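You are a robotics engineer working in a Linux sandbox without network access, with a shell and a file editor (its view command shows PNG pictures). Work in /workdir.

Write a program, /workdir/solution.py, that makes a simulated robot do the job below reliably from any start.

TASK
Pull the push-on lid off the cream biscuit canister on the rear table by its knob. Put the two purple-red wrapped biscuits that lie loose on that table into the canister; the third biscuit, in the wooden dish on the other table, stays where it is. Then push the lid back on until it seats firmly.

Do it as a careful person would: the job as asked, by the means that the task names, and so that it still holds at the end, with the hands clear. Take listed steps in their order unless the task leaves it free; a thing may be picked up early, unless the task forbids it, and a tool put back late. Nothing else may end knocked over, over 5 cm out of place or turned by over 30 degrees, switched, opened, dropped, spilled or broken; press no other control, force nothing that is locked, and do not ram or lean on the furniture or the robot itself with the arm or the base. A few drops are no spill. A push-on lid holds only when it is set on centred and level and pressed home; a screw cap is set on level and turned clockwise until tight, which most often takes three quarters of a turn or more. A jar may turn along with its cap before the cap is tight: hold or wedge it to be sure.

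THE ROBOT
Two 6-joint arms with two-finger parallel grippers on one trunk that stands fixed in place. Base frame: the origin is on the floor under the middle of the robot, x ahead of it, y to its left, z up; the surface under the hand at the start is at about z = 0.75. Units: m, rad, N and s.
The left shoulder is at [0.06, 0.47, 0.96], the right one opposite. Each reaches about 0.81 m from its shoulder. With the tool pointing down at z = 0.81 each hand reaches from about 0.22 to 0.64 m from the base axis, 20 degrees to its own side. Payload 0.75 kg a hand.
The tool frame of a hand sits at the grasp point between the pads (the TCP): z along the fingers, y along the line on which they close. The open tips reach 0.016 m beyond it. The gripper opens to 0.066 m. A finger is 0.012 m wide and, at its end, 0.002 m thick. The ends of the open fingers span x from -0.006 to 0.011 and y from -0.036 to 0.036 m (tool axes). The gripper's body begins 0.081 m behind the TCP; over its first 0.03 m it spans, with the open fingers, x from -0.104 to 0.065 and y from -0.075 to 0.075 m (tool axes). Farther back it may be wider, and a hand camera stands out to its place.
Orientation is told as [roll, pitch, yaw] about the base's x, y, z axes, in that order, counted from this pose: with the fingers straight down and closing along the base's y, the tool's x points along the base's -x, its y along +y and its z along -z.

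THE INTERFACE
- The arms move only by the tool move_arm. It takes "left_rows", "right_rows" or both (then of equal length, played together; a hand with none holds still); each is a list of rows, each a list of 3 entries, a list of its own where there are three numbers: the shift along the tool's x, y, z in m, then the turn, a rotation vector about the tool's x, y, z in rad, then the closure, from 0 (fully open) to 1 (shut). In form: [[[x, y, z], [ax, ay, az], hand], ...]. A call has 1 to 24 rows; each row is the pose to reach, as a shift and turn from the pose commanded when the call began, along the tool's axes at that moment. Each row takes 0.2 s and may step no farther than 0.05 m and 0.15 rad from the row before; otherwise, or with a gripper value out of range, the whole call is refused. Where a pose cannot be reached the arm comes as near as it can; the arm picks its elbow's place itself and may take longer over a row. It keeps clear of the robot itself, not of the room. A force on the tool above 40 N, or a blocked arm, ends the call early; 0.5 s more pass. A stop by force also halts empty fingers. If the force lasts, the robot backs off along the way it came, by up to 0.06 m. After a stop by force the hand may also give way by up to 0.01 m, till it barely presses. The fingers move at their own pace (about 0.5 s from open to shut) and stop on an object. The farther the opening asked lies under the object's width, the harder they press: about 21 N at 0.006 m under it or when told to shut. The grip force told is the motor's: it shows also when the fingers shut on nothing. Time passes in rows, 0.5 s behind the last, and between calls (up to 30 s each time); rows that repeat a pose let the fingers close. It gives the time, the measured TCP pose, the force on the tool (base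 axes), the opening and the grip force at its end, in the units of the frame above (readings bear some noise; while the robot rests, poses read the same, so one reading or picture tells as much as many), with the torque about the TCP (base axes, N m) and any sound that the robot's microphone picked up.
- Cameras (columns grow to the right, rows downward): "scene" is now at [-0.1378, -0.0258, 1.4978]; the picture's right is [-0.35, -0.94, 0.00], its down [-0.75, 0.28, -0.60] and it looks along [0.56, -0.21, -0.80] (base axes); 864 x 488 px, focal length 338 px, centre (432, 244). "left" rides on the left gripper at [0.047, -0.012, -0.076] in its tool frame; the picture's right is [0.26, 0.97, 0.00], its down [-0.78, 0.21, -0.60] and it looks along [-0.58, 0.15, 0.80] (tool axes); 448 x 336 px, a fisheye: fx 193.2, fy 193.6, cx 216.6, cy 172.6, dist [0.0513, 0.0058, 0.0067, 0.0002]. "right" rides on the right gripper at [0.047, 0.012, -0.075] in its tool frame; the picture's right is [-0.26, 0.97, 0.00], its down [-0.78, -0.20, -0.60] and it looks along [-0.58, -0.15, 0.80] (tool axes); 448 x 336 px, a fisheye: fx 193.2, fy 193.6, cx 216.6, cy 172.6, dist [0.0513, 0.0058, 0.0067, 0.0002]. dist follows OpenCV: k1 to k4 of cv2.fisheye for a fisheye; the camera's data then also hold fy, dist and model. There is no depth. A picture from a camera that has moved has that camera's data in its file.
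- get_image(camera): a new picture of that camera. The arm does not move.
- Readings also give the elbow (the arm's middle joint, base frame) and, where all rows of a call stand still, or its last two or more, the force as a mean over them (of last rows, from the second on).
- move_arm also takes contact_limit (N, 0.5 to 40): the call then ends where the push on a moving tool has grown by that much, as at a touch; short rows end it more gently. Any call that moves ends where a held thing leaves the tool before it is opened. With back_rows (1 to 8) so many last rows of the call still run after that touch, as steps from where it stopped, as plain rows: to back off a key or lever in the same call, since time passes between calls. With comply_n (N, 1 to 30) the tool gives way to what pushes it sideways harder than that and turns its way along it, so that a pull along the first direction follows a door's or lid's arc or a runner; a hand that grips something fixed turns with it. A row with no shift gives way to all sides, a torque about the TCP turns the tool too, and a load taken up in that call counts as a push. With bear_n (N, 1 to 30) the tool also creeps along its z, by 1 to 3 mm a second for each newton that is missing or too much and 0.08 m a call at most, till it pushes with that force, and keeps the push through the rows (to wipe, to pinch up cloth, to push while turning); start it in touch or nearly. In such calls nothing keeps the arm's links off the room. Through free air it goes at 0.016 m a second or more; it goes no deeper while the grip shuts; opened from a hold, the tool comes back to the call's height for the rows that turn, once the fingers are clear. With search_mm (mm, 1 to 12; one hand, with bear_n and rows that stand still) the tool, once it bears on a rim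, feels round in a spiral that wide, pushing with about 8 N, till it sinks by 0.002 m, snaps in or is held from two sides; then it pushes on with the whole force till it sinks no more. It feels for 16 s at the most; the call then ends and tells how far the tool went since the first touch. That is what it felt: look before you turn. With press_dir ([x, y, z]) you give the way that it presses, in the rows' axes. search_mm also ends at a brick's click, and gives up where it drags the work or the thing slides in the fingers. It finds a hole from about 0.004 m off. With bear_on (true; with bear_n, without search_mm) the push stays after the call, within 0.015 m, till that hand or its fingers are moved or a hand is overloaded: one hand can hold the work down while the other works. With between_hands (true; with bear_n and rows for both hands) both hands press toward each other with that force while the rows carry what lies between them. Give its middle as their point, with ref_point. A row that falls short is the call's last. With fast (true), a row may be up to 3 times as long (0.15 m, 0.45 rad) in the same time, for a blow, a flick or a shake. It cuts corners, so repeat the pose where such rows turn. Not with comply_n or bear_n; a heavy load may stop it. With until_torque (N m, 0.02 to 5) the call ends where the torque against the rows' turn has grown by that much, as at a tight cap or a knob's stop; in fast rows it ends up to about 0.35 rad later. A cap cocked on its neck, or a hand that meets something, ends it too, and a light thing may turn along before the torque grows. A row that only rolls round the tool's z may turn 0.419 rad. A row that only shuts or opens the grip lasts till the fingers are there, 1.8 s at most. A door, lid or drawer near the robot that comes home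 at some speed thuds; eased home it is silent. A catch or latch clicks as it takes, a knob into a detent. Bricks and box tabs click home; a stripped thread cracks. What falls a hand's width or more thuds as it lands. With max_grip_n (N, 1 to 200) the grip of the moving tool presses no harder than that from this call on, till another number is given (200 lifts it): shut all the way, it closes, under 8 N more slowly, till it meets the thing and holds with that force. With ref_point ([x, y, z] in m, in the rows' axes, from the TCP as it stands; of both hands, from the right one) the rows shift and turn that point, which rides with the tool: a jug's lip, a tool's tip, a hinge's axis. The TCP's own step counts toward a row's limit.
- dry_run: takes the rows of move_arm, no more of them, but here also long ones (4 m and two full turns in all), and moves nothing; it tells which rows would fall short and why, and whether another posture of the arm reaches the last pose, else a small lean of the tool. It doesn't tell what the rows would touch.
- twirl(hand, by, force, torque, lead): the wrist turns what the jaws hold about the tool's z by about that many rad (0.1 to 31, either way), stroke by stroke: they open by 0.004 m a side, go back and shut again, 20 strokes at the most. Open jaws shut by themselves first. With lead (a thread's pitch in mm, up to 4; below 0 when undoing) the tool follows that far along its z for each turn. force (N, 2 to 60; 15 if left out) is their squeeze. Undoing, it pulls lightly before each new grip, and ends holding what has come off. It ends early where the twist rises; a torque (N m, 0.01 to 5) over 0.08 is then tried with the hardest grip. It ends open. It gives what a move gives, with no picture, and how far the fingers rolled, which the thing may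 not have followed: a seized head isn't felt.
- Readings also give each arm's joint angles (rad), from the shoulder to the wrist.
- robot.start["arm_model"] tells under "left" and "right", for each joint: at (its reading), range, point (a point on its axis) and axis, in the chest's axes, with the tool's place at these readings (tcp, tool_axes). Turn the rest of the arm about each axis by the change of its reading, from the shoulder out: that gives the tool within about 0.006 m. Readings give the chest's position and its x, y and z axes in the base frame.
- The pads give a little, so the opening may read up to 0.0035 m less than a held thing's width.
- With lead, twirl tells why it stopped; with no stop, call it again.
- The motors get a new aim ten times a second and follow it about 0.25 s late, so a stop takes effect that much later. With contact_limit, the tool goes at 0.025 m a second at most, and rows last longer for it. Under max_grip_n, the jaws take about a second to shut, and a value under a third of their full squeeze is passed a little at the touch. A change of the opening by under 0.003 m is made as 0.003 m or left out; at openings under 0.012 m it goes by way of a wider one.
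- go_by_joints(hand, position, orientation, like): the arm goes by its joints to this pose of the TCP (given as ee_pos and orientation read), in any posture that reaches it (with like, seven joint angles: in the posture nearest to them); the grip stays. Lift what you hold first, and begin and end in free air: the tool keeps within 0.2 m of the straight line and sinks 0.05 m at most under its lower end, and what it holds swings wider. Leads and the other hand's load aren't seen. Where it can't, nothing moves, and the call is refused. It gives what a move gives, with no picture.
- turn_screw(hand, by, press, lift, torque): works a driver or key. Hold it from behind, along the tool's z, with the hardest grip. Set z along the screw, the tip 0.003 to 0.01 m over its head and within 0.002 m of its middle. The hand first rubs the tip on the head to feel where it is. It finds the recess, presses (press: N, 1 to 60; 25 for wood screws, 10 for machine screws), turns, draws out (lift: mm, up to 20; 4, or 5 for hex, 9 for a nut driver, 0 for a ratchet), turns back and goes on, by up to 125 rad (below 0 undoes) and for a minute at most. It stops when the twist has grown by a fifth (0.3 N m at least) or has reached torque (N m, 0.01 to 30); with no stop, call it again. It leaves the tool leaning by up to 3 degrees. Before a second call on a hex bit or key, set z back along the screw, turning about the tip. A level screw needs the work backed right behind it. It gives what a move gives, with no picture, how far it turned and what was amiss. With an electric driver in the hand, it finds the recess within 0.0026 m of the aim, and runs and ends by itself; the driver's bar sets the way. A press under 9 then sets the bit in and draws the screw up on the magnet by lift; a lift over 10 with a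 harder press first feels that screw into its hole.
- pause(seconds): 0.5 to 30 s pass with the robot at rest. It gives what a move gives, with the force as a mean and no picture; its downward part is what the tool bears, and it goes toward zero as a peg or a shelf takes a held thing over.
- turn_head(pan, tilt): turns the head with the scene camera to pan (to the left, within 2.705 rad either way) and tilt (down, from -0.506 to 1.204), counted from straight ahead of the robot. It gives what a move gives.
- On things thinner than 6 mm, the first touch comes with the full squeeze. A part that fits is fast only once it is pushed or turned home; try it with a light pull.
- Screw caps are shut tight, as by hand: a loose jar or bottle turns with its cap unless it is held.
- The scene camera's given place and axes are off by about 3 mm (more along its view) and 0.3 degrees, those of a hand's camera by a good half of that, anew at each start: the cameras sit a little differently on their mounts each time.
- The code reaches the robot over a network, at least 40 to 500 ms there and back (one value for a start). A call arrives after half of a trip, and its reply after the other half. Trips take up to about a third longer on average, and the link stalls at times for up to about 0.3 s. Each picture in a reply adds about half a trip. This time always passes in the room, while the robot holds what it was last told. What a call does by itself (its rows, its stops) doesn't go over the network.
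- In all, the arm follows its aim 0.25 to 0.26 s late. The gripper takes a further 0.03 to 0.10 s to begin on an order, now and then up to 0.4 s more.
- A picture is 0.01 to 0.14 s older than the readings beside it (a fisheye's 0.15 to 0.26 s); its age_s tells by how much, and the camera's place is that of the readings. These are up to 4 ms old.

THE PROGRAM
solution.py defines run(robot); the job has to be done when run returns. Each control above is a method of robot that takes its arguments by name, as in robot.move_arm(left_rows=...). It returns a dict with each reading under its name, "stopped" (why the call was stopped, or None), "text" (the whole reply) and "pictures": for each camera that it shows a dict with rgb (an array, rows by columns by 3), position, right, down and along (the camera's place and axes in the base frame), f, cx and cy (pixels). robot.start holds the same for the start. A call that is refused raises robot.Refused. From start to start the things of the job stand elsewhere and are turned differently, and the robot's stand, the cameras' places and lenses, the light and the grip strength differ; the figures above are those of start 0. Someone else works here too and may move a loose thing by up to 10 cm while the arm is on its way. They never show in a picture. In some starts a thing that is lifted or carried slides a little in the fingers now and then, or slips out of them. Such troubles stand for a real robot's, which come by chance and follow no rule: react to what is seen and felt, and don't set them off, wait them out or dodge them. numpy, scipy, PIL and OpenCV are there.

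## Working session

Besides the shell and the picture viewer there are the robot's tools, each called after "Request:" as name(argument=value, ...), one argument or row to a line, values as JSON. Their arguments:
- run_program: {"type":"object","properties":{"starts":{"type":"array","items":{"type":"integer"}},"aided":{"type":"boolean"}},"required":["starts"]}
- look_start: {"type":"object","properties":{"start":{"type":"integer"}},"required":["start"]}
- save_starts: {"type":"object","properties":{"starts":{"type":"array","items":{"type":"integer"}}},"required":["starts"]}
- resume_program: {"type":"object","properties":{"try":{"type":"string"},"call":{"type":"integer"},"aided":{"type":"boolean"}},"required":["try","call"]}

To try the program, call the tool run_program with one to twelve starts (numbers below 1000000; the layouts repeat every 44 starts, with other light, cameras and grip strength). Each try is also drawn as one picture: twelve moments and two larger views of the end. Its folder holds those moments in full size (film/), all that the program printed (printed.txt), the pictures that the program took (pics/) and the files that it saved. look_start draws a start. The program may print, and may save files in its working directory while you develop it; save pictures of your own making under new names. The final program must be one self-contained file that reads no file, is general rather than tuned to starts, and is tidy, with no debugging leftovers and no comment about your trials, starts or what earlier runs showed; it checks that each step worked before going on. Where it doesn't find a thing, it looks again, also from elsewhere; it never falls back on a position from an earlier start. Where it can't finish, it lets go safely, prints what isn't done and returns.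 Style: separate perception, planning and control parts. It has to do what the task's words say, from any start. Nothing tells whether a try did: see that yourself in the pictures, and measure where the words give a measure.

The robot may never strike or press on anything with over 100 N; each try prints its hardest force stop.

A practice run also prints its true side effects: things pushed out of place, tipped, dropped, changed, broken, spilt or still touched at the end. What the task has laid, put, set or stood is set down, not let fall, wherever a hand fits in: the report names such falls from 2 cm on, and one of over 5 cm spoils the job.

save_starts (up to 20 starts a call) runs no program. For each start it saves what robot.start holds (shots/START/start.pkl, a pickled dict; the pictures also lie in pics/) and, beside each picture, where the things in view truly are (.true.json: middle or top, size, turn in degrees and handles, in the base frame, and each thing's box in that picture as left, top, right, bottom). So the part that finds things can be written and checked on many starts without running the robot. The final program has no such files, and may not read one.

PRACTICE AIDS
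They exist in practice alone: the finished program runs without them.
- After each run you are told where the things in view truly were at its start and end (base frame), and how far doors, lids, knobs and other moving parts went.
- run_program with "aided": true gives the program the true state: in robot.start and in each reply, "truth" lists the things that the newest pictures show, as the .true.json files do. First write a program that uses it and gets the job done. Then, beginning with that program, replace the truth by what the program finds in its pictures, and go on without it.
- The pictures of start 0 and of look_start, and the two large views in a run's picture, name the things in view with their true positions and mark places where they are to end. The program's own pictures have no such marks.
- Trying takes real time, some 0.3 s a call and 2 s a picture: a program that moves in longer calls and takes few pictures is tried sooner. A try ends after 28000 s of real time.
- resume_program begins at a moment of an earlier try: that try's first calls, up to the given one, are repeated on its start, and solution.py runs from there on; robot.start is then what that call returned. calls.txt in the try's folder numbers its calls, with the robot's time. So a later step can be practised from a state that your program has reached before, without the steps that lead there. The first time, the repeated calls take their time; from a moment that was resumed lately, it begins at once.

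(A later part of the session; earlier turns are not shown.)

```bash
cd /workdir/dev; ls; wc -l p*.py; cat p4_job.py
```

```text
build.sh
cal_bis.py
cal_knob.py
cal_lid.py
cam0.py
core.py
d_fill.py
d_survey.py
dbg.py
dwrap.py
e1.py
e2.py
e3.py
e4.py
e5.py
e6.py
e7.py
feat.py
kin0.py
lib0.py
mk_survey.py
notes.sh
ov.py
p0_head.py
p1_percept.py
p2_plan.py
p3_ctrl.py
p4_job.py
rect.py
reg_k.py
sheet.py
show.py
survey.pkl
t_false.py
t_knob.py
t_lag.py
t_lag2.py
t_lag3.py
t_lidmc.py
t_map.py
t_plan.py
t_scene.py
t_vis.py
v_fit.py
v_hand.py
v_lid.py
  186 p0_head.py
  402 p1_percept.py
  358 p2_plan.py
  221 p3_ctrl.py
  308 p4_job.py
 1475 total
# ======================================================================================
# The job
# ======================================================================================

BISCUIT_COUNT = 2
MOST_STEPS = 30
MOST_SETBACKS = 12
HEAD_POSES = ((0.0, 0.95), (0.25, 0.85), (-0.25, 1.05))
# Dip, distance outside the wall and depth under the rim of the lid's near edge, as it is put on.
OVER_THE_RIM = (0.17, 0.007, -0.008)
HOOKING = ((0.17, 0.007, 0.008), (0.17, -0.004, 0.009), (0.0, -0.004, 0.009), (0.0, 0.0, 0.010))
PRESS_FORCES = (8, 15, 22, 29, 36)


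class Job:
    """Looks at the table, takes the step that is due, and looks again."""

    def __init__(self, robot):
        self.link = Link(robot)
        self.arms = {side: Arm(self.link, side) for side in SIDES}
        self.world = None
        self.found_lid = None            # what only a hand camera has shown
        self.found_biscuits = []
        self.stowed = 0
        self.lost_over_mouth = 0

    @property
    def lid_is_fast(self):
        """The lid pops as it comes off and snaps as it seats."""
        return self.link.sounds.rfind("snap") >= self.link.sounds.rfind("pop")

    @property
    def is_filled(self):
        return self.stowed >= BISCUIT_COUNT and not self.world.biscuits

    # ---- looking ----

    def survey(self):
        for arm in self.arms.values():
            arm.park()
        for pan, tilt in HEAD_POSES:
            if np.abs(np.subtract(self.link.readings["head pan, tilt"], (pan, tilt))).max() > 0.02:
                self.link.call("turn_head", pan=pan, tilt=tilt)
                self.link.call("pause", seconds=0.5)
            world = read_scene(self.link.look("scene"), self.found_lid, self.found_biscuits)
            if world:
                self.world = world
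                self.stowed = max(min(self.stowed, BISCUIT_COUNT - len(world.biscuits)), 0)
                return
        raise Setback("the canister is not in sight")

    def search(self, find, hints=()):
        """Look over the table with the hand cameras, first where the head camera sees badly."""
        places = [*hints, self.world.canister.p + [0.12, 0, 0]]
        places += [np.array([x, y, TABLE_Z]) for y in (0.3, 0.1, -0.1, -0.3) for x in (0.35, 0.6)]
        for place in places:
            side, pose = lookout(place)
            arm = self.take(side)
            arm.go_over(pose)
            arm.move(pose)
            view = arm.look()
            view.hide(self.world.canister.apply(CAN_SHAPE))
            sighting = find(view, place)
            if sighting:
                return sighting
        return None

    def search_biscuit(self):
        sighting = self.search(lambda view, place: next(iter(find_biscuits(view, place, 0.2)), None), self.world.hints[:3])
        if sighting:
            self.found_biscuits = [sighting.pose]
        elif self.lost_over_mouth:
            self.stowed, self.lost_over_mouth = self.stowed + 1, self.lost_over_mouth - 1
        else:
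            raise Setback("a biscuit is not in sight")

    def search_lid(self):
        self.found_lid = self.search(lambda view, place: find_lid(view, LID.rest_z, place, 0.15))
        if self.found_lid is None:
            raise Setback("the lid is not in sight")

    def check_canister(self):
        """Make sure with the head camera, as far as the arms let it see, that the canister has stayed."""
        view = self.link.look("scene")
        for arm in self.arms.values():
            arm.hide_in(view)
        known = self.world.canister
        sighting = fit_mouth(view, known, pose_doubt(view))
        if sighting.seen > 0.3 and (sighting.support < 0.5 or flat_distance(sighting.pose.p, known.p) > 0.005):
            raise Setback("the canister has moved")

    def sight(self, arm, thing, grip, find):
        """Find a thing anew with the hand's camera, as the arm's own readings have it."""
        sighting = find(arm.look(), thing.p[2], thing.p)
        if sighting is None or flat_distance(sighting.pose.p, thing.p) > 0.04:
            raise Setback("a thing is not where it was seen")
        return as_met(sighting.pose, arm.pose, grip)

    def home_in(self, arm, thing, grip, heights, find):
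        """Come down over a thing, sighting it from each of these heights over the grip."""
        arm.go_over(thing @ grip)
        for height in heights:
            arm.settle(lifted(arm.side, thing @ grip, height), tolerance=0.004)
            thing = self.sight(arm, thing, grip, find)
        return thing

    # ---- handling ----

    def take(self, side):
        """The arm on this side, with the other one out of its way."""
        for other in self.arms.values():
            if other.side != side:
                other.park()
        return self.arms[side]

    def put_down(self, arm, tool):
        arm.go_over(tool)
        arm.check_grip()
        arm.move(lifted(arm.side, tool, 0.09), tool.raised(0.021))
        if not arm.lower(tool.raised(0.021), 0.051):
            raise Setback("the table was not felt")
        arm.release(arm.held.opening)
        arm.rise()

    def set_aside(self, arm):
        """After a setback: put down what the hand still holds."""
        rest = plan_rest(self.world, arm.side, arm.held, arm.hold)
        if rest is None:
            raise Setback("no place was found to put a thing down")
        self.put_down(arm, rest.tool)

    def pick_lid(self, grasp):
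        arm = self.take(grasp.side)
        arm.set_opening(LID.opening)
        self.found_lid = None
        lid = self.home_in(arm, self.world.lid, grasp.tool, (0.07, 0.025), find_lid)
        target = lid @ grasp.tool
        arm.settle(target.raised(0.004), speed=0.04)
        arm.move(target, speed=0.02, free=False)
        arm.grip(LID, lid.inverse() @ arm.pose)
        start = arm.pose
        arm.move(start.raised(0.02), speed=0.015, free=False)
        if self.lid_is_fast:
            arm.lower(start.raised(0.02), 0.03)
            arm.release(LID.opening)
            raise Setback("the lid did not come off")
        arm.move(start.raised(0.04), speed=0.04, free=False)
        arm.check_grip()
        return arm

    def open_canister(self):
        move = plan_opening(self.world)
        if move is None:
            raise Setback("no way was found to take the lid off")
        self.put_down(self.pick_lid(move.fetch), move.leave.tool)

    def pick_biscuit(self, biscuit, grasp):
        arm = self.take(grasp.side)
        arm.set_opening(BISCUIT.opening)
        arm.go_over(biscuit @ grasp.tool)
        self.check_canister()
        self.found_biscuits = []
        find = functools.partial(find_biscuit, yaw=biscuit.yaw)
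        target = self.home_in(arm, biscuit, grasp.tool, (0.10, 0.035), find) @ grasp.tool
        arm.settle(target.raised(0.018), speed=0.05)
        arm.move(target, speed=0.025, free=False)
        if arm.pose.p[2] > target.p[2] + 0.002:
            arm.relax()
        arm.grip(BISCUIT, grasp.tool)
        arm.move(arm.pose.raised(0.03), speed=0.05, free=False)
        arm.check_grip()
        return arm

    def insert(self, arm, grip):
        """Hang the held biscuit into the canister and let it go."""
        lookout = self.world.canister @ mouth_lookout(grip)
        arm.go_over(lookout)
        arm.move(lookout)
        mouth = self.sight(arm, self.world.canister, grip, find_mouth)
        above = (mouth @ grip).raised(HANGING_HEIGHT)
        arm.settle(above, tolerance=0.004)
        blocked = arm.lower(above, HANGING_HEIGHT - 0.035, step=0.012)
        arm.check_grip()
        sighting = fit_mouth(arm.look(), mouth, [0.01, 0.01, 0.003, 0.02, 0.02, 0])
        if sighting.support < 0.4 or lowest(arm.pose, arm.load) > mouth.p[2] - 0.03:
            raise Setback("the biscuit does not hang in the canister")
        if not blocked:
            arm.lower((sighting.pose @ grip).raised(0.035), 0.035, step=0.009)
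        arm.release(RELEASE_OPENING)
        self.stowed += 1
        self.link.call("pause", seconds=0.5)
        arm.move(arm.pose.raised(0.05), speed=0.05, free=False)

    def move_biscuit(self):
        move = BiscuitPlanner(self.world).best_move()
        if move is None:
            raise Setback("no way was found to take a biscuit")
        arm = self.pick_biscuit(move.biscuit, move.fetch)
        if move.insertion:
            self.insert(arm, move.insertion.tool)
        else:
            self.put_down(arm, move.place @ move.fetch.tool)

    def close_canister(self):
        """The lid will hide the mouth, so the empty hand finds it first, in the same posture."""
        move = plan_closing(self.world)
        if move is None:
            raise Setback("no way was found to put the lid on")
        arm, grip = self.take(move.leave.side), move.leave.tool
        arm.set_opening(FULL_OPENING)
        mouth = self.home_in(arm, self.world.canister, grip, (0.07, 0.012), find_mouth)
        arm.go_over(self.world.lid @ move.fetch.tool)
        self.check_canister()
        self.pick_lid(move.fetch)
        self.hook_lid(arm, mouth, grip)
        self.press_lid(arm)

    def hook_lid(self, arm, mouth, grip):
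        """Hook the lid's near edge over the rim, draw it against the wall, and lay the lid level."""
        azimuth = azimuth_of(grip)
        over = mouth @ dipped_lid(azimuth, *OVER_THE_RIM)
        arm.go_over(over @ grip)
        arm.move((over @ grip).raised(0.015))
        arm.check_grip()
        sighting = fit_held_lid(arm.look(with_load=True), arm.pose @ arm.hold.inverse())
        if sighting.support < 0.3:
            raise Setback("the lid does not sit in the fingers as it should")
        arm.hold = facing(sighting.pose.inverse() @ arm.pose, azimuth)
        arm.settle(over @ arm.hold, speed=0.03)
        note('over', rel(azimuth), 'read', mm(((mouth @ Pose([0, 0, 0], rot_z(azimuth))).inverse() @ arm.pose @ arm.hold.inverse()).apply([0, 0, .008]) - [0, 0, .008]))
        stages = [mouth @ dipped_lid(azimuth, *stage) @ arm.hold for stage in HOOKING]
        arm.move(*stages, speed=0.02, free=False)
        arm.check_grip()
        touched = arm.lower(stages[-1], 0.018)
        note('height', mm(arm.pose.p[2] - (mouth @ arm.hold).p[2]), rel(azimuth))
        if not touched or arm.pose.p[2] > (mouth @ arm.hold).p[2] + 0.008:
            raise Setback("the lid did not slip over the rim")

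    def press_lid(self, arm):
        """With the knob loose between the fingers, their tips press the lid home."""
        arm.release(LID.width + 0.006)
        for force in PRESS_FORCES:
            was_fast = self.lid_is_fast
            if arm.push(force) or was_fast:
                break
        arm.relax()
        arm.set_opening(LID.opening)
        arm.move(arm.pose.raised(0.04), speed=0.05, free=False)
        if not self.lid_is_fast:
            raise Setback("the lid did not snap home")

    # ---- deciding ----

    def note_losses(self):
        """Open a hand that has lost what it held."""
        for arm in self.arms.values():
            if arm.held and not arm.has_grip():
                if arm.held is BISCUIT and flat_distance(arm.pose.p, self.world.canister.p) < 0.1:
                    self.lost_over_mouth += 1
                arm.release(RELEASE_OPENING)

    def step(self):
        """Take the step that is due; tells whether the job is done."""
        self.note_losses()
        self.survey()
        holder = next((arm for arm in self.arms.values() if arm.held), None)
        if holder:
            self.set_aside(holder)
        elif not self.world.is_open:
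            if self.is_filled and self.lid_is_fast:
                return True
            self.open_canister()
        elif self.world.biscuits:
            self.move_biscuit()
        elif not self.is_filled:
            self.search_biscuit()
        elif self.world.lid is None:
            self.search_lid()
        else:
            self.close_canister()
        return False

    def wind_up(self):
        """Leave the hands empty and clear, and say what is not done."""
        self.note_losses()
        for arm in self.arms.values():
            if arm.held:
                self.set_aside(arm)
            arm.park()


def run(robot):
    job = Job(robot)
    setbacks = 0
    for _ in range(MOST_STEPS):
        try:
            if job.step():
                print("Done: both biscuits are in the canister, and the lid has snapped home.")
                return
        except (Setback, robot.Refused) as setback:
            print(f"Setback: {str(setback)[:70]}")
            setbacks += 1
            if setbacks >= MOST_SETBACKS:
                break
    print(f"Not done: {BISCUIT_COUNT - job.stowed} biscuits are left out, and the lid is not seated over both.")
    job.wind_up()
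```

```bash
cd /workdir/dev; cat p0_head.py p1_percept.py
```

```text
"""Open the biscuit canister, put the two loose biscuits in, and push the lid home.

The file has five parts: geometry, perception, planning, control, and the job that uses them.
Lengths are in m, angles in rad, forces in N; places are in the robot's base frame.
"""
import functools
import itertools
from dataclasses import dataclass, replace

import cv2
import numpy as np
from scipy import ndimage
from scipy.spatial.transform import Rotation

# ======================================================================================
# Geometry: poses and the shapes of the things and of the hand
# ======================================================================================

UP = np.array([0.0, 0.0, 1.0])
TABLE_Z = 0.75
WORK_X = (0.20, 0.78)            # the part of the rear table that the hands can get at
WORK_Y = (-0.55, 0.55)

CAN_RADIUS = 0.053               # a canister's pose is at the middle of its mouth
MOUTH_RADIUS = 0.052
RIM_Z = TABLE_Z + 0.135
LID_RADIUS = 0.056               # a lid's pose is the canister's when it is seated
LID_SKIRT = 0.014
KNOB_Z = 0.025                   # the widest part of the knob, over the lid's origin
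KNOB_TOP = 0.031
KNOB_RADIUS = 0.011
BISCUIT_SIZE = np.array([0.094, 0.034, 0.016])    # a biscuit's pose is at its middle, x along it
FULL_OPENING = 0.066
TIP_REACH = 0.016


def turn(vector):
    return Rotation.from_rotvec(vector).as_matrix()


def turn_vector(matrix):
    return Rotation.from_matrix(matrix).as_rotvec()


def rot_x(angle):
    c, s = np.cos(angle), np.sin(angle)
    return np.array([[1, 0, 0], [0, c, -s], [0, s, c]])


def rot_y(angle):
    c, s = np.cos(angle), np.sin(angle)
    return np.array([[c, 0, s], [0, 1, 0], [-s, 0, c]])


def rot_z(angle):
    c, s = np.cos(angle), np.sin(angle)
    return np.array([[c, -s, 0], [s, c, 0], [0, 0, 1]])


def unit(vector):
    return vector / np.linalg.norm(vector, axis=-1, keepdims=True)


def heading(angle):
    return np.array([np.cos(angle), np.sin(angle), 0.0])


def bearing(vector):
    return np.arctan2(vector[1], vector[0])


def flat_distance(a, b):
    return float(np.hypot(a[0] - b[0], a[1] - b[1]))


def angle_between(a, b):
    return float(np.arccos(np.clip(a @ b, -1, 1)))


def swing(a, b):
    """The least rotation that takes the unit vector a to b."""
    axis = np.cross(a, b)
    return turn(axis * angle_between(a, b) / max(np.linalg.norm(axis), 1e-9))


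class Pose:
    def __init__(self, p, R=None):
        self.p = np.array(p, float)
        self.R = np.eye(3) if R is None else R

    def __matmul__(self, other):
        return Pose(self.p + self.R @ other.p, self.R @ other.R)

    def inverse(self):
        return Pose(-self.R.T @ self.p, self.R.T)

    def apply(self, points):
        return np.asarray(points) @ self.R.T + self.p

    def shifted(self, offset):
        return Pose(self.p + offset, self.R)

    def raised(self, height):
        return self.shifted(height * UP)

    def towards(self, other, share):
        step = turn_vector(self.R.T @ other.R)
        return Pose(self.p + share * (other.p - self.p), self.R @ turn(share * step))

    @property
    def axis(self):
        return self.R[:, 2]

    @property
    def yaw(self):
        return bearing(self.R[:, 0])


def revolve(profile, count=48):
    """Points on the solid of revolution with this (radius, height) profile."""
    angles = np.linspace(0, 2 * np.pi, count, endpoint=False)
    return np.array([[r * np.cos(a), r * np.sin(a), z] for r, z in profile for a in angles])


def box_points(low, high, step=1.0):
    """Points on the faces of a box, at most `step` apart."""
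    sides = [np.linspace(a, b, int(np.ceil((b - a) / step)) + 1) for a, b in zip(low, high)]
    grid = np.array(list(itertools.product(*sides)))
    return grid[(np.isclose(grid, low) | np.isclose(grid, high)).any(axis=1)]


LID_TOP = revolve([(0.054, 0.003), (0.010, 0.013)], 72)
LID_SHAPE = np.vstack([LID_TOP, revolve([(LID_RADIUS, -LID_SKIRT), (LID_RADIUS, 0.0006), (0.0549, 0.0031), (0.0523, 0.0043)], 72)])
KNOB_SHAPE = revolve([(r, KNOB_Z + side * z) for side in (-1, 1)
                      for r, z in ((0.0108, 0.001), (0.0102, 0.0029), (0.0082, 0.0046), (0.005, 0.0056))], 32)
WHOLE_LID = np.vstack([LID_SHAPE, KNOB_SHAPE])
CAN_SHAPE = revolve([(CAN_RADIUS, 0.0), (CAN_RADIUS, TABLE_Z - RIM_Z)])
LABEL_SHAPE = np.array([[x, side * y, z] for x in (-0.0235, 0.0235) for side in (-1, 1)
                        for y, z in ((0.0165, 0.0014), (0.0147, 0.0073), (0.005, 0.008))])
BISCUIT_SHAPE = box_points(-BISCUIT_SIZE / 2, BISCUIT_SIZE / 2, 0.017)


@dataclass
class Kind:
    """What has to be known to handle a thing."""
    shape: np.ndarray
    radius: float                # of the table that it covers
    rest_z: float                # of its origin when it lies on the table
    width: float                 # where it is gripped
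    opening: float               # of the fingers that go round it
    squeeze: float


LID = Kind(WHOLE_LID, LID_RADIUS, TABLE_Z + LID_SKIRT, 2 * KNOB_RADIUS, 0.050, 200)
BISCUIT = Kind(BISCUIT_SHAPE, BISCUIT_SIZE[0] / 2, TABLE_Z + BISCUIT_SIZE[2] / 2, BISCUIT_SIZE[1], 0.064, 200)

# Cross-sections of a finger in the tool frame: z, then the span in x, then in y from its pad.
FINGER_SECTIONS = [(TIP_REACH, -0.005, 0.010, 0.000, 0.003), (-0.037, -0.016, 0.021, 0.004, 0.022),
                   (-0.043, -0.017, 0.030, 0.005, 0.025), (-0.053, -0.019, 0.031, 0.007, 0.028),
                   (-0.058, -0.020, 0.021, 0.008, 0.030), (-0.081, -0.020, 0.021, 0.008, 0.036)]
# Boxes round the rail, the two camera housings, the bracket and the wrist.
HAND_BOXES = [((-0.030, -0.075, -0.120), (0.030, 0.075, -0.081)), ((0.038, -0.026, -0.100), (0.065, 0.026, -0.076)),
              ((-0.104, -0.023, -0.135), (-0.062, 0.023, -0.095)), ((-0.062, -0.020, -0.135), (-0.030, 0.020, -0.115)),
              ((-0.035, -0.035, -0.230), (0.035, 0.035, -0.120))]
HAND_BODY = np.vstack([box_points(low, high, 0.025) for low, high in HAND_BOXES])
HAND_CAMERA = np.array([0.047, 0.0, -0.076])


def finger_corners(opening, side):
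    """The corners of one finger's cross-sections: an array of section by corner by xyz."""
    return np.array([[[x, side * (opening / 2 + y), z] for x in (x0, x1) for y in (y0, y1)]
                     for z, x0, x1, y0, y1 in FINGER_SECTIONS])


@functools.lru_cache(maxsize=None)
def finger_points(opening):
    """Points along the edges of both fingers."""
    points = []
    for side in (-1, 1):
        corners = finger_corners(opening, side)
        for a, b in zip(corners, corners[1:]):
            count = int(np.ceil((a[0, 2] - b[0, 2]) / 0.007))
            points += [a + (b - a) * k / count for k in range(count)]
    return np.vstack(points)


# ======================================================================================
# Perception
# ======================================================================================

class View:
    """One picture with its camera, the colour cues taken from it, and what is known to be hidden."""

    def __init__(self, picture):
        self.rgb = np.asarray(picture["rgb"], np.float32)
        left, _, right = np.linalg.svd(np.array([picture["right"], picture["down"], picture["along"]]).T)
        self.pose = Pose(picture["position"], left @ right)
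        self.focal = np.array([picture["f"], picture.get("fy", picture["f"])])
        self.centre = np.array([picture["cx"], picture["cy"]]) - 0.5
        self.fisheye = picture.get("dist")
        self.hidden = np.zeros(self.rgb.shape[:2], np.uint8)
        if self.fisheye is not None:
            rows, columns = np.indices(self.hidden.shape)
            self.hidden[np.hypot(columns - self.centre[0], rows - self.centre[1]) > 1.12 * self.focal[0]] = 1
        self.cues = self._colour_cues()

    def _colour_cues(self):
        """Maps that are high on cream ("pale"), on the label ("red") and on dark things.

        The first two are measured against the wood's own tint, so that shadows, glare and
        the camera's colour cast hardly show in them.
        """
        r, g, b = cv2.split(cv2.GaussianBlur(self.rgb, (0, 0), 0.6))
        warm = (r > 0.6 * np.percentile(r, 90)) & (r > g) & (g > b) & (r < 250)
        if warm.sum() < 200:
            warm = r >= np.median(r)
        blue, green = b[warm] / (r[warm] + 1), g[warm] / (r[warm] + 1)
        wood = blue <= np.median(blue)
        blue, green = np.clip(np.median(blue[wood]), 0.2, 0.65), np.clip(np.median(green[wood]), 0.66, 0.9)
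        share = (green - blue) / (1 - blue)
        light = np.maximum(cv2.GaussianBlur(r, (0, 0), 8), 0.7 * np.median(r[warm])) + 25
        pale, red = (b - blue * r) / light, (share * r + (1 - share) * b - g) / light
        return {"pale": pale, "red": red, "glossy red": red + 0.4 * np.clip(pale - 0.12, 0, 0.35),
                "dark": -(r + g + b) / 3 / light, "brown": -b / light,
                "tint": (b + 8) / (r + 8) - blue, "gloom": -np.log(r + g + b + 30)}

    def _distortion(self, theta):
        return 1 + sum(k * theta ** (2 * i + 2) for i, k in enumerate(self.fisheye))

    def project(self, points):
        local = (np.asarray(points) - self.pose.p) @ self.pose.R
        if self.fisheye is None:
            return self.centre + self.focal * local[..., :2] / np.maximum(local[..., 2:], 1e-3)
        radius = np.maximum(np.hypot(local[..., 0], local[..., 1]), 1e-9)
        theta = np.minimum(np.arctan2(radius, local[..., 2]), 1.9)
        return self.centre + self.focal * local[..., :2] * (theta * self._distortion(theta) / radius)[..., None]

    def on_plane(self, pixels, z):
        """Where the rays of these pixels meet the level z; NaN where they do not."""
        flat = (np.asarray(pixels, float) - self.centre) / self.focal
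        radius = np.maximum(np.linalg.norm(flat, axis=-1, keepdims=True), 1e-9)
        theta = np.arctan(radius)
        if self.fisheye is not None:
            for _ in range(8):
                theta = radius / self._distortion(theta)
        rays = np.concatenate([flat * np.sin(theta) / radius, np.cos(theta)], -1) @ self.pose.R.T
        return self.pose.p + rays * (z - self.pose.p[2]) / np.where(rays[..., 2:] < -0.03, rays[..., 2:], np.nan)

    def sample(self, cue, pixels):
        """The cue at these pixels (an n by m by 2 array); NaN where they are hidden or outside."""
        image = np.where(self.hidden > 0, np.nan, self.cues[cue]).astype(np.float32)
        chunks = np.array_split(pixels.astype(np.float32), len(pixels) // 30000 + 1)
        return np.vstack([cv2.remap(image, chunk, None, cv2.INTER_LINEAR, borderValue=np.nan) for chunk in chunks])

    def outline(self, points, count):
        """Evenly spread points, in order, on the outline of the convex body round these points."""
        along = unit(points.mean(0) - self.pose.p)
        local = (points - self.pose.p) @ swing(UP, along)
        flat = local[:, :2] / np.maximum(local[:, 2:], 1e-3)
        hull = cv2.convexHull((1000 * flat).astype(np.float32), returnPoints=False).ravel()
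        hull = np.append(hull, hull[0])
        run = np.append(0, np.cumsum(np.linalg.norm(np.diff(flat[hull], axis=0), axis=1)))
        marks = (np.arange(count) + 0.5) * run[-1] / count
        return np.stack([np.interp(marks, run, points[hull, k]) for k in range(3)], 1)

    def silhouette(self, points, margin=0):
        mask = np.zeros_like(self.hidden)
        polygon = np.clip(self.project(self.outline(points, 80)), -3000, 3000).round().astype(np.int32)
        cv2.fillPoly(mask, [polygon], 1)
        if margin:
            cv2.polylines(mask, [polygon], True, 1, 2 * margin)
        return mask

    def hide(self, points, margin=2):
        self.hidden |= self.silhouette(points, margin)

    def hide_fingers(self, tool, opening):
        for side in (-1, 1):
            corners = tool.apply(finger_corners(opening, side))
            for pair in zip(corners, corners[1:]):
                self.hide(np.vstack(pair), 5)


@dataclass
class Sighting:
    pose: Pose
    support: float               # the share of the visible outline that is borne out, with its worst part in mind
    seen: float                  # the share of the outline that is not hidden


def mean_seen(values, least=0.3):
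    """The mean along the last axis of what is not hidden; NaN if too little is left."""
    count = np.isfinite(values).sum(-1)
    return np.where(count >= least * values.shape[-1], np.nansum(values, -1) / np.maximum(count, 1), np.nan)


def find_edges(view, cue, pixels, reach):
    """For a closed outline: its normals, and the distance to and strength of the cue's best fall."""
    tangents = np.roll(pixels, -1, 0) - np.roll(pixels, 1, 0)
    normals = unit(np.stack([tangents[:, 1], -tangents[:, 0]], 1) + 1e-12)
    normals *= np.sign(np.sum(normals * (pixels - pixels.mean(0))))
    steps = np.arange(-reach - 2, reach + 2.1, 0.5)
    values = view.sample(cue, pixels[:, None] + steps[:, None] * normals[:, None])
    falls = (values[:, :-6] + values[:, 1:-5] - values[:, 5:-1] - values[:, 6:]) / 2
    steps = steps[3:-3]
    visible = np.isfinite(falls[:, np.abs(steps) <= 1.5]).all(1)
    falls = np.nan_to_num(falls)
    best = np.argmax((falls * np.exp(-0.5 * (steps / (1.5 * reach)) ** 2))[:, 1:-1], 1) + 1
    before, peak, after = (falls[np.arange(len(best)), best + k] for k in (-1, 0, 1))
    finer = np.clip(0.25 * (before - after) / np.minimum(before - 2 * peak + after, -1e-6), -0.5, 0.5)
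    return normals, steps[best] + finer, np.where(visible, peak, 0), visible


def fit_outline(view, parts, guess, doubt, reaches):
    """Move a pose until the outlines of its parts lie on the picture's edges.

    parts: (shape, cue, least edge strength, number of outline points) each.
    doubt: how far off the guess may be in x, y, z and in turns about them; 0 holds that fixed.
    reaches: how far to look for edges, in pixels, round by round.
    """
    doubt = np.asarray(doubt, float)
    state = np.zeros(6)          # in units of the doubt
    for reach in reaches:
        pose = Pose(guess.p + state[:3] * doubt[:3], turn(state[3:] * doubt[3:]) @ guess.R)
        slopes, gaps, trust, visible = [], [], [], []
        for shape, cue, least, count in parts:
            points = view.outline(pose.apply(shape), count)
            pixels = view.project(points)
            normals, gap, strength, clear = find_edges(view, cue, pixels, reach)
            motions = list(np.eye(3)) + [np.cross(axis, points - pose.p) for axis in np.eye(3)]
            slopes.append(np.stack([np.sum((view.project(points + 1e-4 * m) - pixels) * normals, 1) / 1e-4
                                    for m in motions], 1) * doubt)
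            gaps.append(gap)
            trust.append(np.clip(strength / least - 0.5, 0, 1))
            visible.append(clear)
        slopes, gaps, trust, visible = (np.concatenate(a) for a in (slopes, gaps, trust, visible))
        step = np.zeros(6)
        for _ in range(6):
            weights = trust / (1 + ((gaps - slopes @ step) / (0.3 * reach)) ** 2) ** 2
            step = np.linalg.solve(slopes.T @ (weights[:, None] * slopes) + np.eye(6),
                                   slopes.T @ (weights * gaps) - state)
        state += step
    borne = (trust > 0.3) & (np.abs(gaps - slopes @ step) < 1.2)
    pose = Pose(guess.p + state[:3] * doubt[:3], turn(state[3:] * doubt[3:]) @ guess.R)
    cuts = np.cumsum([part[3] for part in parts])[:-1]
    supports = [b.sum() / max(v.sum(), 0.3 * len(v)) for b, v in zip(np.split(borne, cuts), np.split(visible, cuts))]
    return Sighting(pose, min(np.mean(supports), min(supports) + 0.1), visible.mean())


def search_places(z, around=None, span=0.04, step=0.003):
    """A level grid of places: round a given one, or over the whole work area."""
    spans = (WORK_X, WORK_Y) if around is None else [(c - span, c + span) for c in around[:2]]
    x, y = np.meshgrid(*(np.arange(low, high, step) for low, high in spans))
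    return np.stack([x.ravel(), y.ravel(), np.full(x.size, z)], 1)


def probe(view, cue, places, offsets):
    """The cue at these offsets from each place."""
    return view.sample(cue, view.project(places[:, None] + offsets))


def best_places(places, scores, least, count=4):
    """The places that score highest, well apart from each other."""
    scores, best = np.nan_to_num(scores, nan=-1.0), []
    while len(best) < count and scores.max() > least:
        best.append(places[np.argmax(scores)])
        scores[np.linalg.norm(places - best[-1], axis=1) < 0.02] = -1
    return best


def ring_contrast(view, cue, places, inner, outer, cap):
    """By how much the cue is higher on the inner ring round each place than on the outer one."""
    contrast = probe(view, cue, places, revolve([inner], 24)) - probe(view, cue, places, revolve([outer], 24))
    return np.nansum(np.clip(contrast / cap, -0.5, 1), 1) / (np.isfinite(contrast).sum(1) + 3)


def pose_doubt(view, height=0.008, tilt=0.07, yaw=0.0):
    """How far a thing may seem to be from upright and from its level. A hand camera's pose is loose."""
    if view.fisheye is None:
        return [0.02, 0.02, 0, 0, 0, yaw]
    return [0.02, 0.02, height, tilt, tilt, yaw]


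def search_reaches(view):
    return (3, 2, 2) if view.fisheye is None else (10, 8, 6, 4, 3, 2, 2)


def best_sighting(sightings, least):
    return max((s for s in sightings if s.support > least and s.seen > 0.25), key=lambda s: s.support, default=None)


def fit_lid(view, guess, doubt, reaches):
    """Fit the cream top and the brown knob. From the side, the skirt does not show against the wall."""
    top = LID_TOP if view.fisheye is None else LID_SHAPE
    return fit_outline(view, [(top, "pale", 0.04, 90), (KNOB_SHAPE, "brown", 0.06, 40)], guess, doubt, reaches)


def fit_held_lid(view, guess):
    """The fingers hide the knob, but they also keep it in place: the lid mostly turns about it."""
    knob = Pose(KNOB_Z * UP)
    sighting = fit_outline(view, [(LID_SHAPE - knob.p, "pale", 0.04, 120)], guess @ knob,
                           [0.003, 0.003, 0.003, 0.08, 0.08, 0], search_reaches(view))
    return replace(sighting, pose=sighting.pose @ knob.inverse())


def find_lid(view, z, around=None, span=0.04):
    """The lid, upright with its origin at height z."""
    places = search_places(z, around, span)
    disc = ring_contrast(view, "pale", places, (0.046, 0.006), (0.066, 0.0), 0.12)
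    knob = ring_contrast(view, "brown", places, (0.004, KNOB_TOP), (0.018, KNOB_Z), 0.15)
    scores = np.clip(disc, 0, None) * np.clip(knob + 0.1, 0, None)
    return best_sighting([fit_lid(view, Pose(place), pose_doubt(view), search_reaches(view))
                          for place in best_places(places, scores, 0.15)], 0.67 if around is None else 0.55)


def fit_mouth(view, guess, doubt):
    """Fit the dark inside of the canister, into which the bright rim bleeds by part of a pixel."""
    bleed = 0.6 * np.linalg.norm(guess.p - view.pose.p) / view.focal[0]
    disc = revolve([(MOUTH_RADIUS - bleed, 0.0)], 72)
    return fit_outline(view, [(disc, "dark", 0.10, 120)], guess, doubt, search_reaches(view))


def find_mouth(view, z, around=None, span=0.04):
    """The open canister: a dark disc at height z."""
    places = search_places(z, around, span)
    scores = sum(ring_contrast(view, "gloom", places, (MOUTH_RADIUS - gap, 0.0), (MOUTH_RADIUS + gap, 0.0), 0.7)
                 for gap in (0.004, 0.009)) / 2
    return best_sighting([fit_mouth(view, Pose(place), pose_doubt(view, tilt=0.05))
                          for place in best_places(places, scores, 0.2)], 0.65)


def red_patches(view):
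    """The middles, on the table, of the label-coloured patches in the work area, strongest first."""
    red = np.where(view.hidden > 0, 0, view.cues["red"])
    count, labels, _, middles = cv2.connectedComponentsWithStats((red > 0.06).astype(np.uint8))
    patches = []
    for k in range(1, count):
        place = view.on_plane(middles[k], TABLE_Z + 0.012)
        if not (WORK_X[0] - 0.03 < place[0] < WORK_X[1] + 0.05 and WORK_Y[0] < place[1] < WORK_Y[1]):
            continue
        values = red[labels == k]
        strength = values.sum() * (np.linalg.norm(place - view.pose.p) / view.focal[0]) ** 2
        if values.max() > 0.10 and strength > 1.0e-5:
            patches.append((strength, place))
    return [place for _, place in sorted(patches, key=lambda patch: -patch[0])]


def fit_label(view, patch, cue):
    """The biscuit whose label shows at this place."""
    middle = np.append(patch[:2], BISCUIT.rest_z)
    places = search_places(middle[2], middle, 0.026, 0.002)
    top = np.array([[x, y, 0.007] for x in (-0.019, -0.010, 0, 0.010, 0.019) for y in (-0.011, 0, 0.011)])
    best = (-np.inf, None)
    for yaw in np.arange(0, np.pi, np.pi / 18):
        R = rot_z(yaw)
        border = view.outline(middle + (LABEL_SHAPE * [1.15, 1.25, 1]) @ R.T, 24) - middle
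        inside = np.nan_to_num(np.clip(probe(view, cue, places, top @ R.T), 0, 0.2), nan=0.06)
        outside = np.nan_to_num(np.clip(probe(view, cue, places, border), 0, 0.2))
        scores = inside.mean(1) - 1.2 * outside.mean(1)
        if scores.max() > best[0]:
            best = (scores.max(), Pose(places[np.argmax(scores)], R))
    return fit_outline(view, [(LABEL_SHAPE, cue, 0.04, 80)], best[1],
                       pose_doubt(view, tilt=0.05, yaw=0.3), search_reaches(view))


def find_biscuits(view, around=None, span=0.06):
    """The biscuits that lie in the work area, or near a place. Glare can turn a label white."""
    found = []
    for patch in red_patches(view):
        if around is not None and flat_distance(patch, around) > span:
            continue
        if all(flat_distance(patch, other.pose.p) > 0.04 for other in found):
            tries = [fit_label(view, patch, "red")]
            if tries[0].support < 0.8:
                tries.append(fit_label(view, patch, "glossy red"))
            found += filter(None, [best_sighting(tries, 0.55)])
    return found


def find_biscuit(view, z, around, yaw):
    """The biscuit that lies near this place at about this turn; either end may be its front."""
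    for sighting in find_biscuits(view, around):
        along = sighting.pose.R[:, 0] @ heading(yaw)
        if abs(along) > 0.95:
            return replace(sighting, pose=sighting.pose @ Pose([0, 0, 0], rot_z(np.pi * (along < 0))))
    return None


def as_met(seen, tool, grip):
    """Where a thing, seen from this tool pose, will seem to be once the hand has come to its grip.

    The hand's readings are off by a turn, which shows as a tilt of the thing. The way
    that is left to go is off by the same turn.
    """
    target = seen @ grip
    way = swing(seen.axis, UP) @ (target.p - tool.p)
    return seen.shifted(tool.p + way - target.p)


class TableMap:
    """Where the table is bare, and how high whatever else stands on it may be.

    One picture does not tell heights: a thing is taken to be as high as the upright line
    that its outline covers, up to the height of a cup.
    """

    CELL = 0.005
    CORNER = np.array([0.0, -0.8])
    HEIGHTS = np.linspace(0.01, 0.07, 7)

    def __init__(self, view, behind_canister):
        """The view is the head camera's, with the things of the job hidden."""
        cells = self.CORNER + self.CELL * np.stack(np.indices((200, 320)), -1)
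        other = self._not_wood(view) & (1 - view.hidden)
        nearest = ndimage.distance_transform_edt(behind_canister, return_distances=False, return_indices=True)
        other = other[tuple(nearest)]

        def under(mask, height):
            pixels = view.project(np.dstack([cells, np.full(cells.shape[:2], TABLE_Z + height)]))
            return cv2.remap(mask, pixels.astype(np.float32), None, cv2.INTER_NEAREST) > 0

        x, y = cells[:, 0, 0], cells[0, :, 1]
        off_table = (under(other, 0.0)[:, np.abs(y) < 0.3].mean(1) > 0.6) & (x < 0.4)
        on_table = (x > x[off_table].max(initial=WORK_X[0]) + 0.005)[:, None]
        covered = np.logical_and.accumulate([under(other, h - 0.006) for h in self.HEIGHTS]) & on_table
        self.distances = np.array([self._distance_to(layer) for layer in covered])
        usable = on_table & (x < WORK_X[1])[:, None] & (y > WORK_Y[0]) & (y < WORK_Y[1])
        self.bareness = self._distance_to(under(other | view.hidden, 0.0) | ~usable)

    @staticmethod
    def _not_wood(view):
        tint = np.clip(view.cues["tint"] * 300 + 80, 0, 255).astype(np.uint8)
        odd = np.abs(tint.astype(float) - cv2.medianBlur(tint, 91)) / 300
        other = (odd > 0.09) | (view.cues["tint"] > 0.22) | (view.cues["dark"] > -0.25)
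        return cv2.morphologyEx(other.astype(np.uint8), cv2.MORPH_CLOSE, np.ones((5, 5), np.uint8))

    def _distance_to(self, mask):
        return ndimage.distance_transform_edt(~mask) * self.CELL if mask.any() else np.ones(mask.shape)

    def _index(self, points):
        index = np.round((points[..., :2] - self.CORNER) / self.CELL).astype(int)
        return tuple(np.moveaxis(np.clip(index, 0, np.array(self.bareness.shape) - 1), -1, 0))

    def bare_radius(self, points):
        """How far round each of these points the table is seen to be bare."""
        return self.bareness[self._index(points)]

    def gap(self, points):
        """The distance from each of these points to the nearest clutter."""
        over = np.maximum(points[:, 2] - TABLE_Z - self.HEIGHTS[:, None], 0)
        return np.hypot(self.distances[(slice(None), *self._index(points))], over).min(0)


@dataclass
class World:
    canister: Pose
    is_open: bool
    lid: Pose                    # None if the lid is off and not in sight
    biscuits: list
    hints: list                  # places with the label's colour that did not fit a biscuit
    table: TableMap


def read_scene(view, known_lid=None, known_biscuits=()):
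    """What the head camera shows while the arms are parked; None if it does not show the canister."""
    mouth = find_mouth(view, RIM_Z)
    lid = None if mouth else find_lid(view, RIM_Z)
    if not (mouth or lid):
        return None
    canister = (mouth or lid).pose
    body = CAN_SHAPE if mouth else np.vstack([CAN_SHAPE, WHOLE_LID])
    view.hide(canister.apply(body), 2)
    behind_canister = view.hidden.copy()
    if mouth:
        lid = find_lid(view, LID.rest_z) or known_lid
        if lid:
            view.hide(lid.pose.apply(WHOLE_LID), 2)
    biscuits = [sighting.pose for sighting in find_biscuits(view)]
    for biscuit in biscuits:
        view.hide(biscuit.apply(BISCUIT_SHAPE), 4)
    hints = red_patches(view)
    for biscuit in known_biscuits:
        if all(flat_distance(biscuit.p, other.p) > 0.05 for other in biscuits):
            biscuits.append(biscuit)
            view.hide(biscuit.apply(BISCUIT_SHAPE), 10)
    return World(canister, bool(mouth), lid and lid.pose, biscuits, hints, TableMap(view, behind_canister))
```

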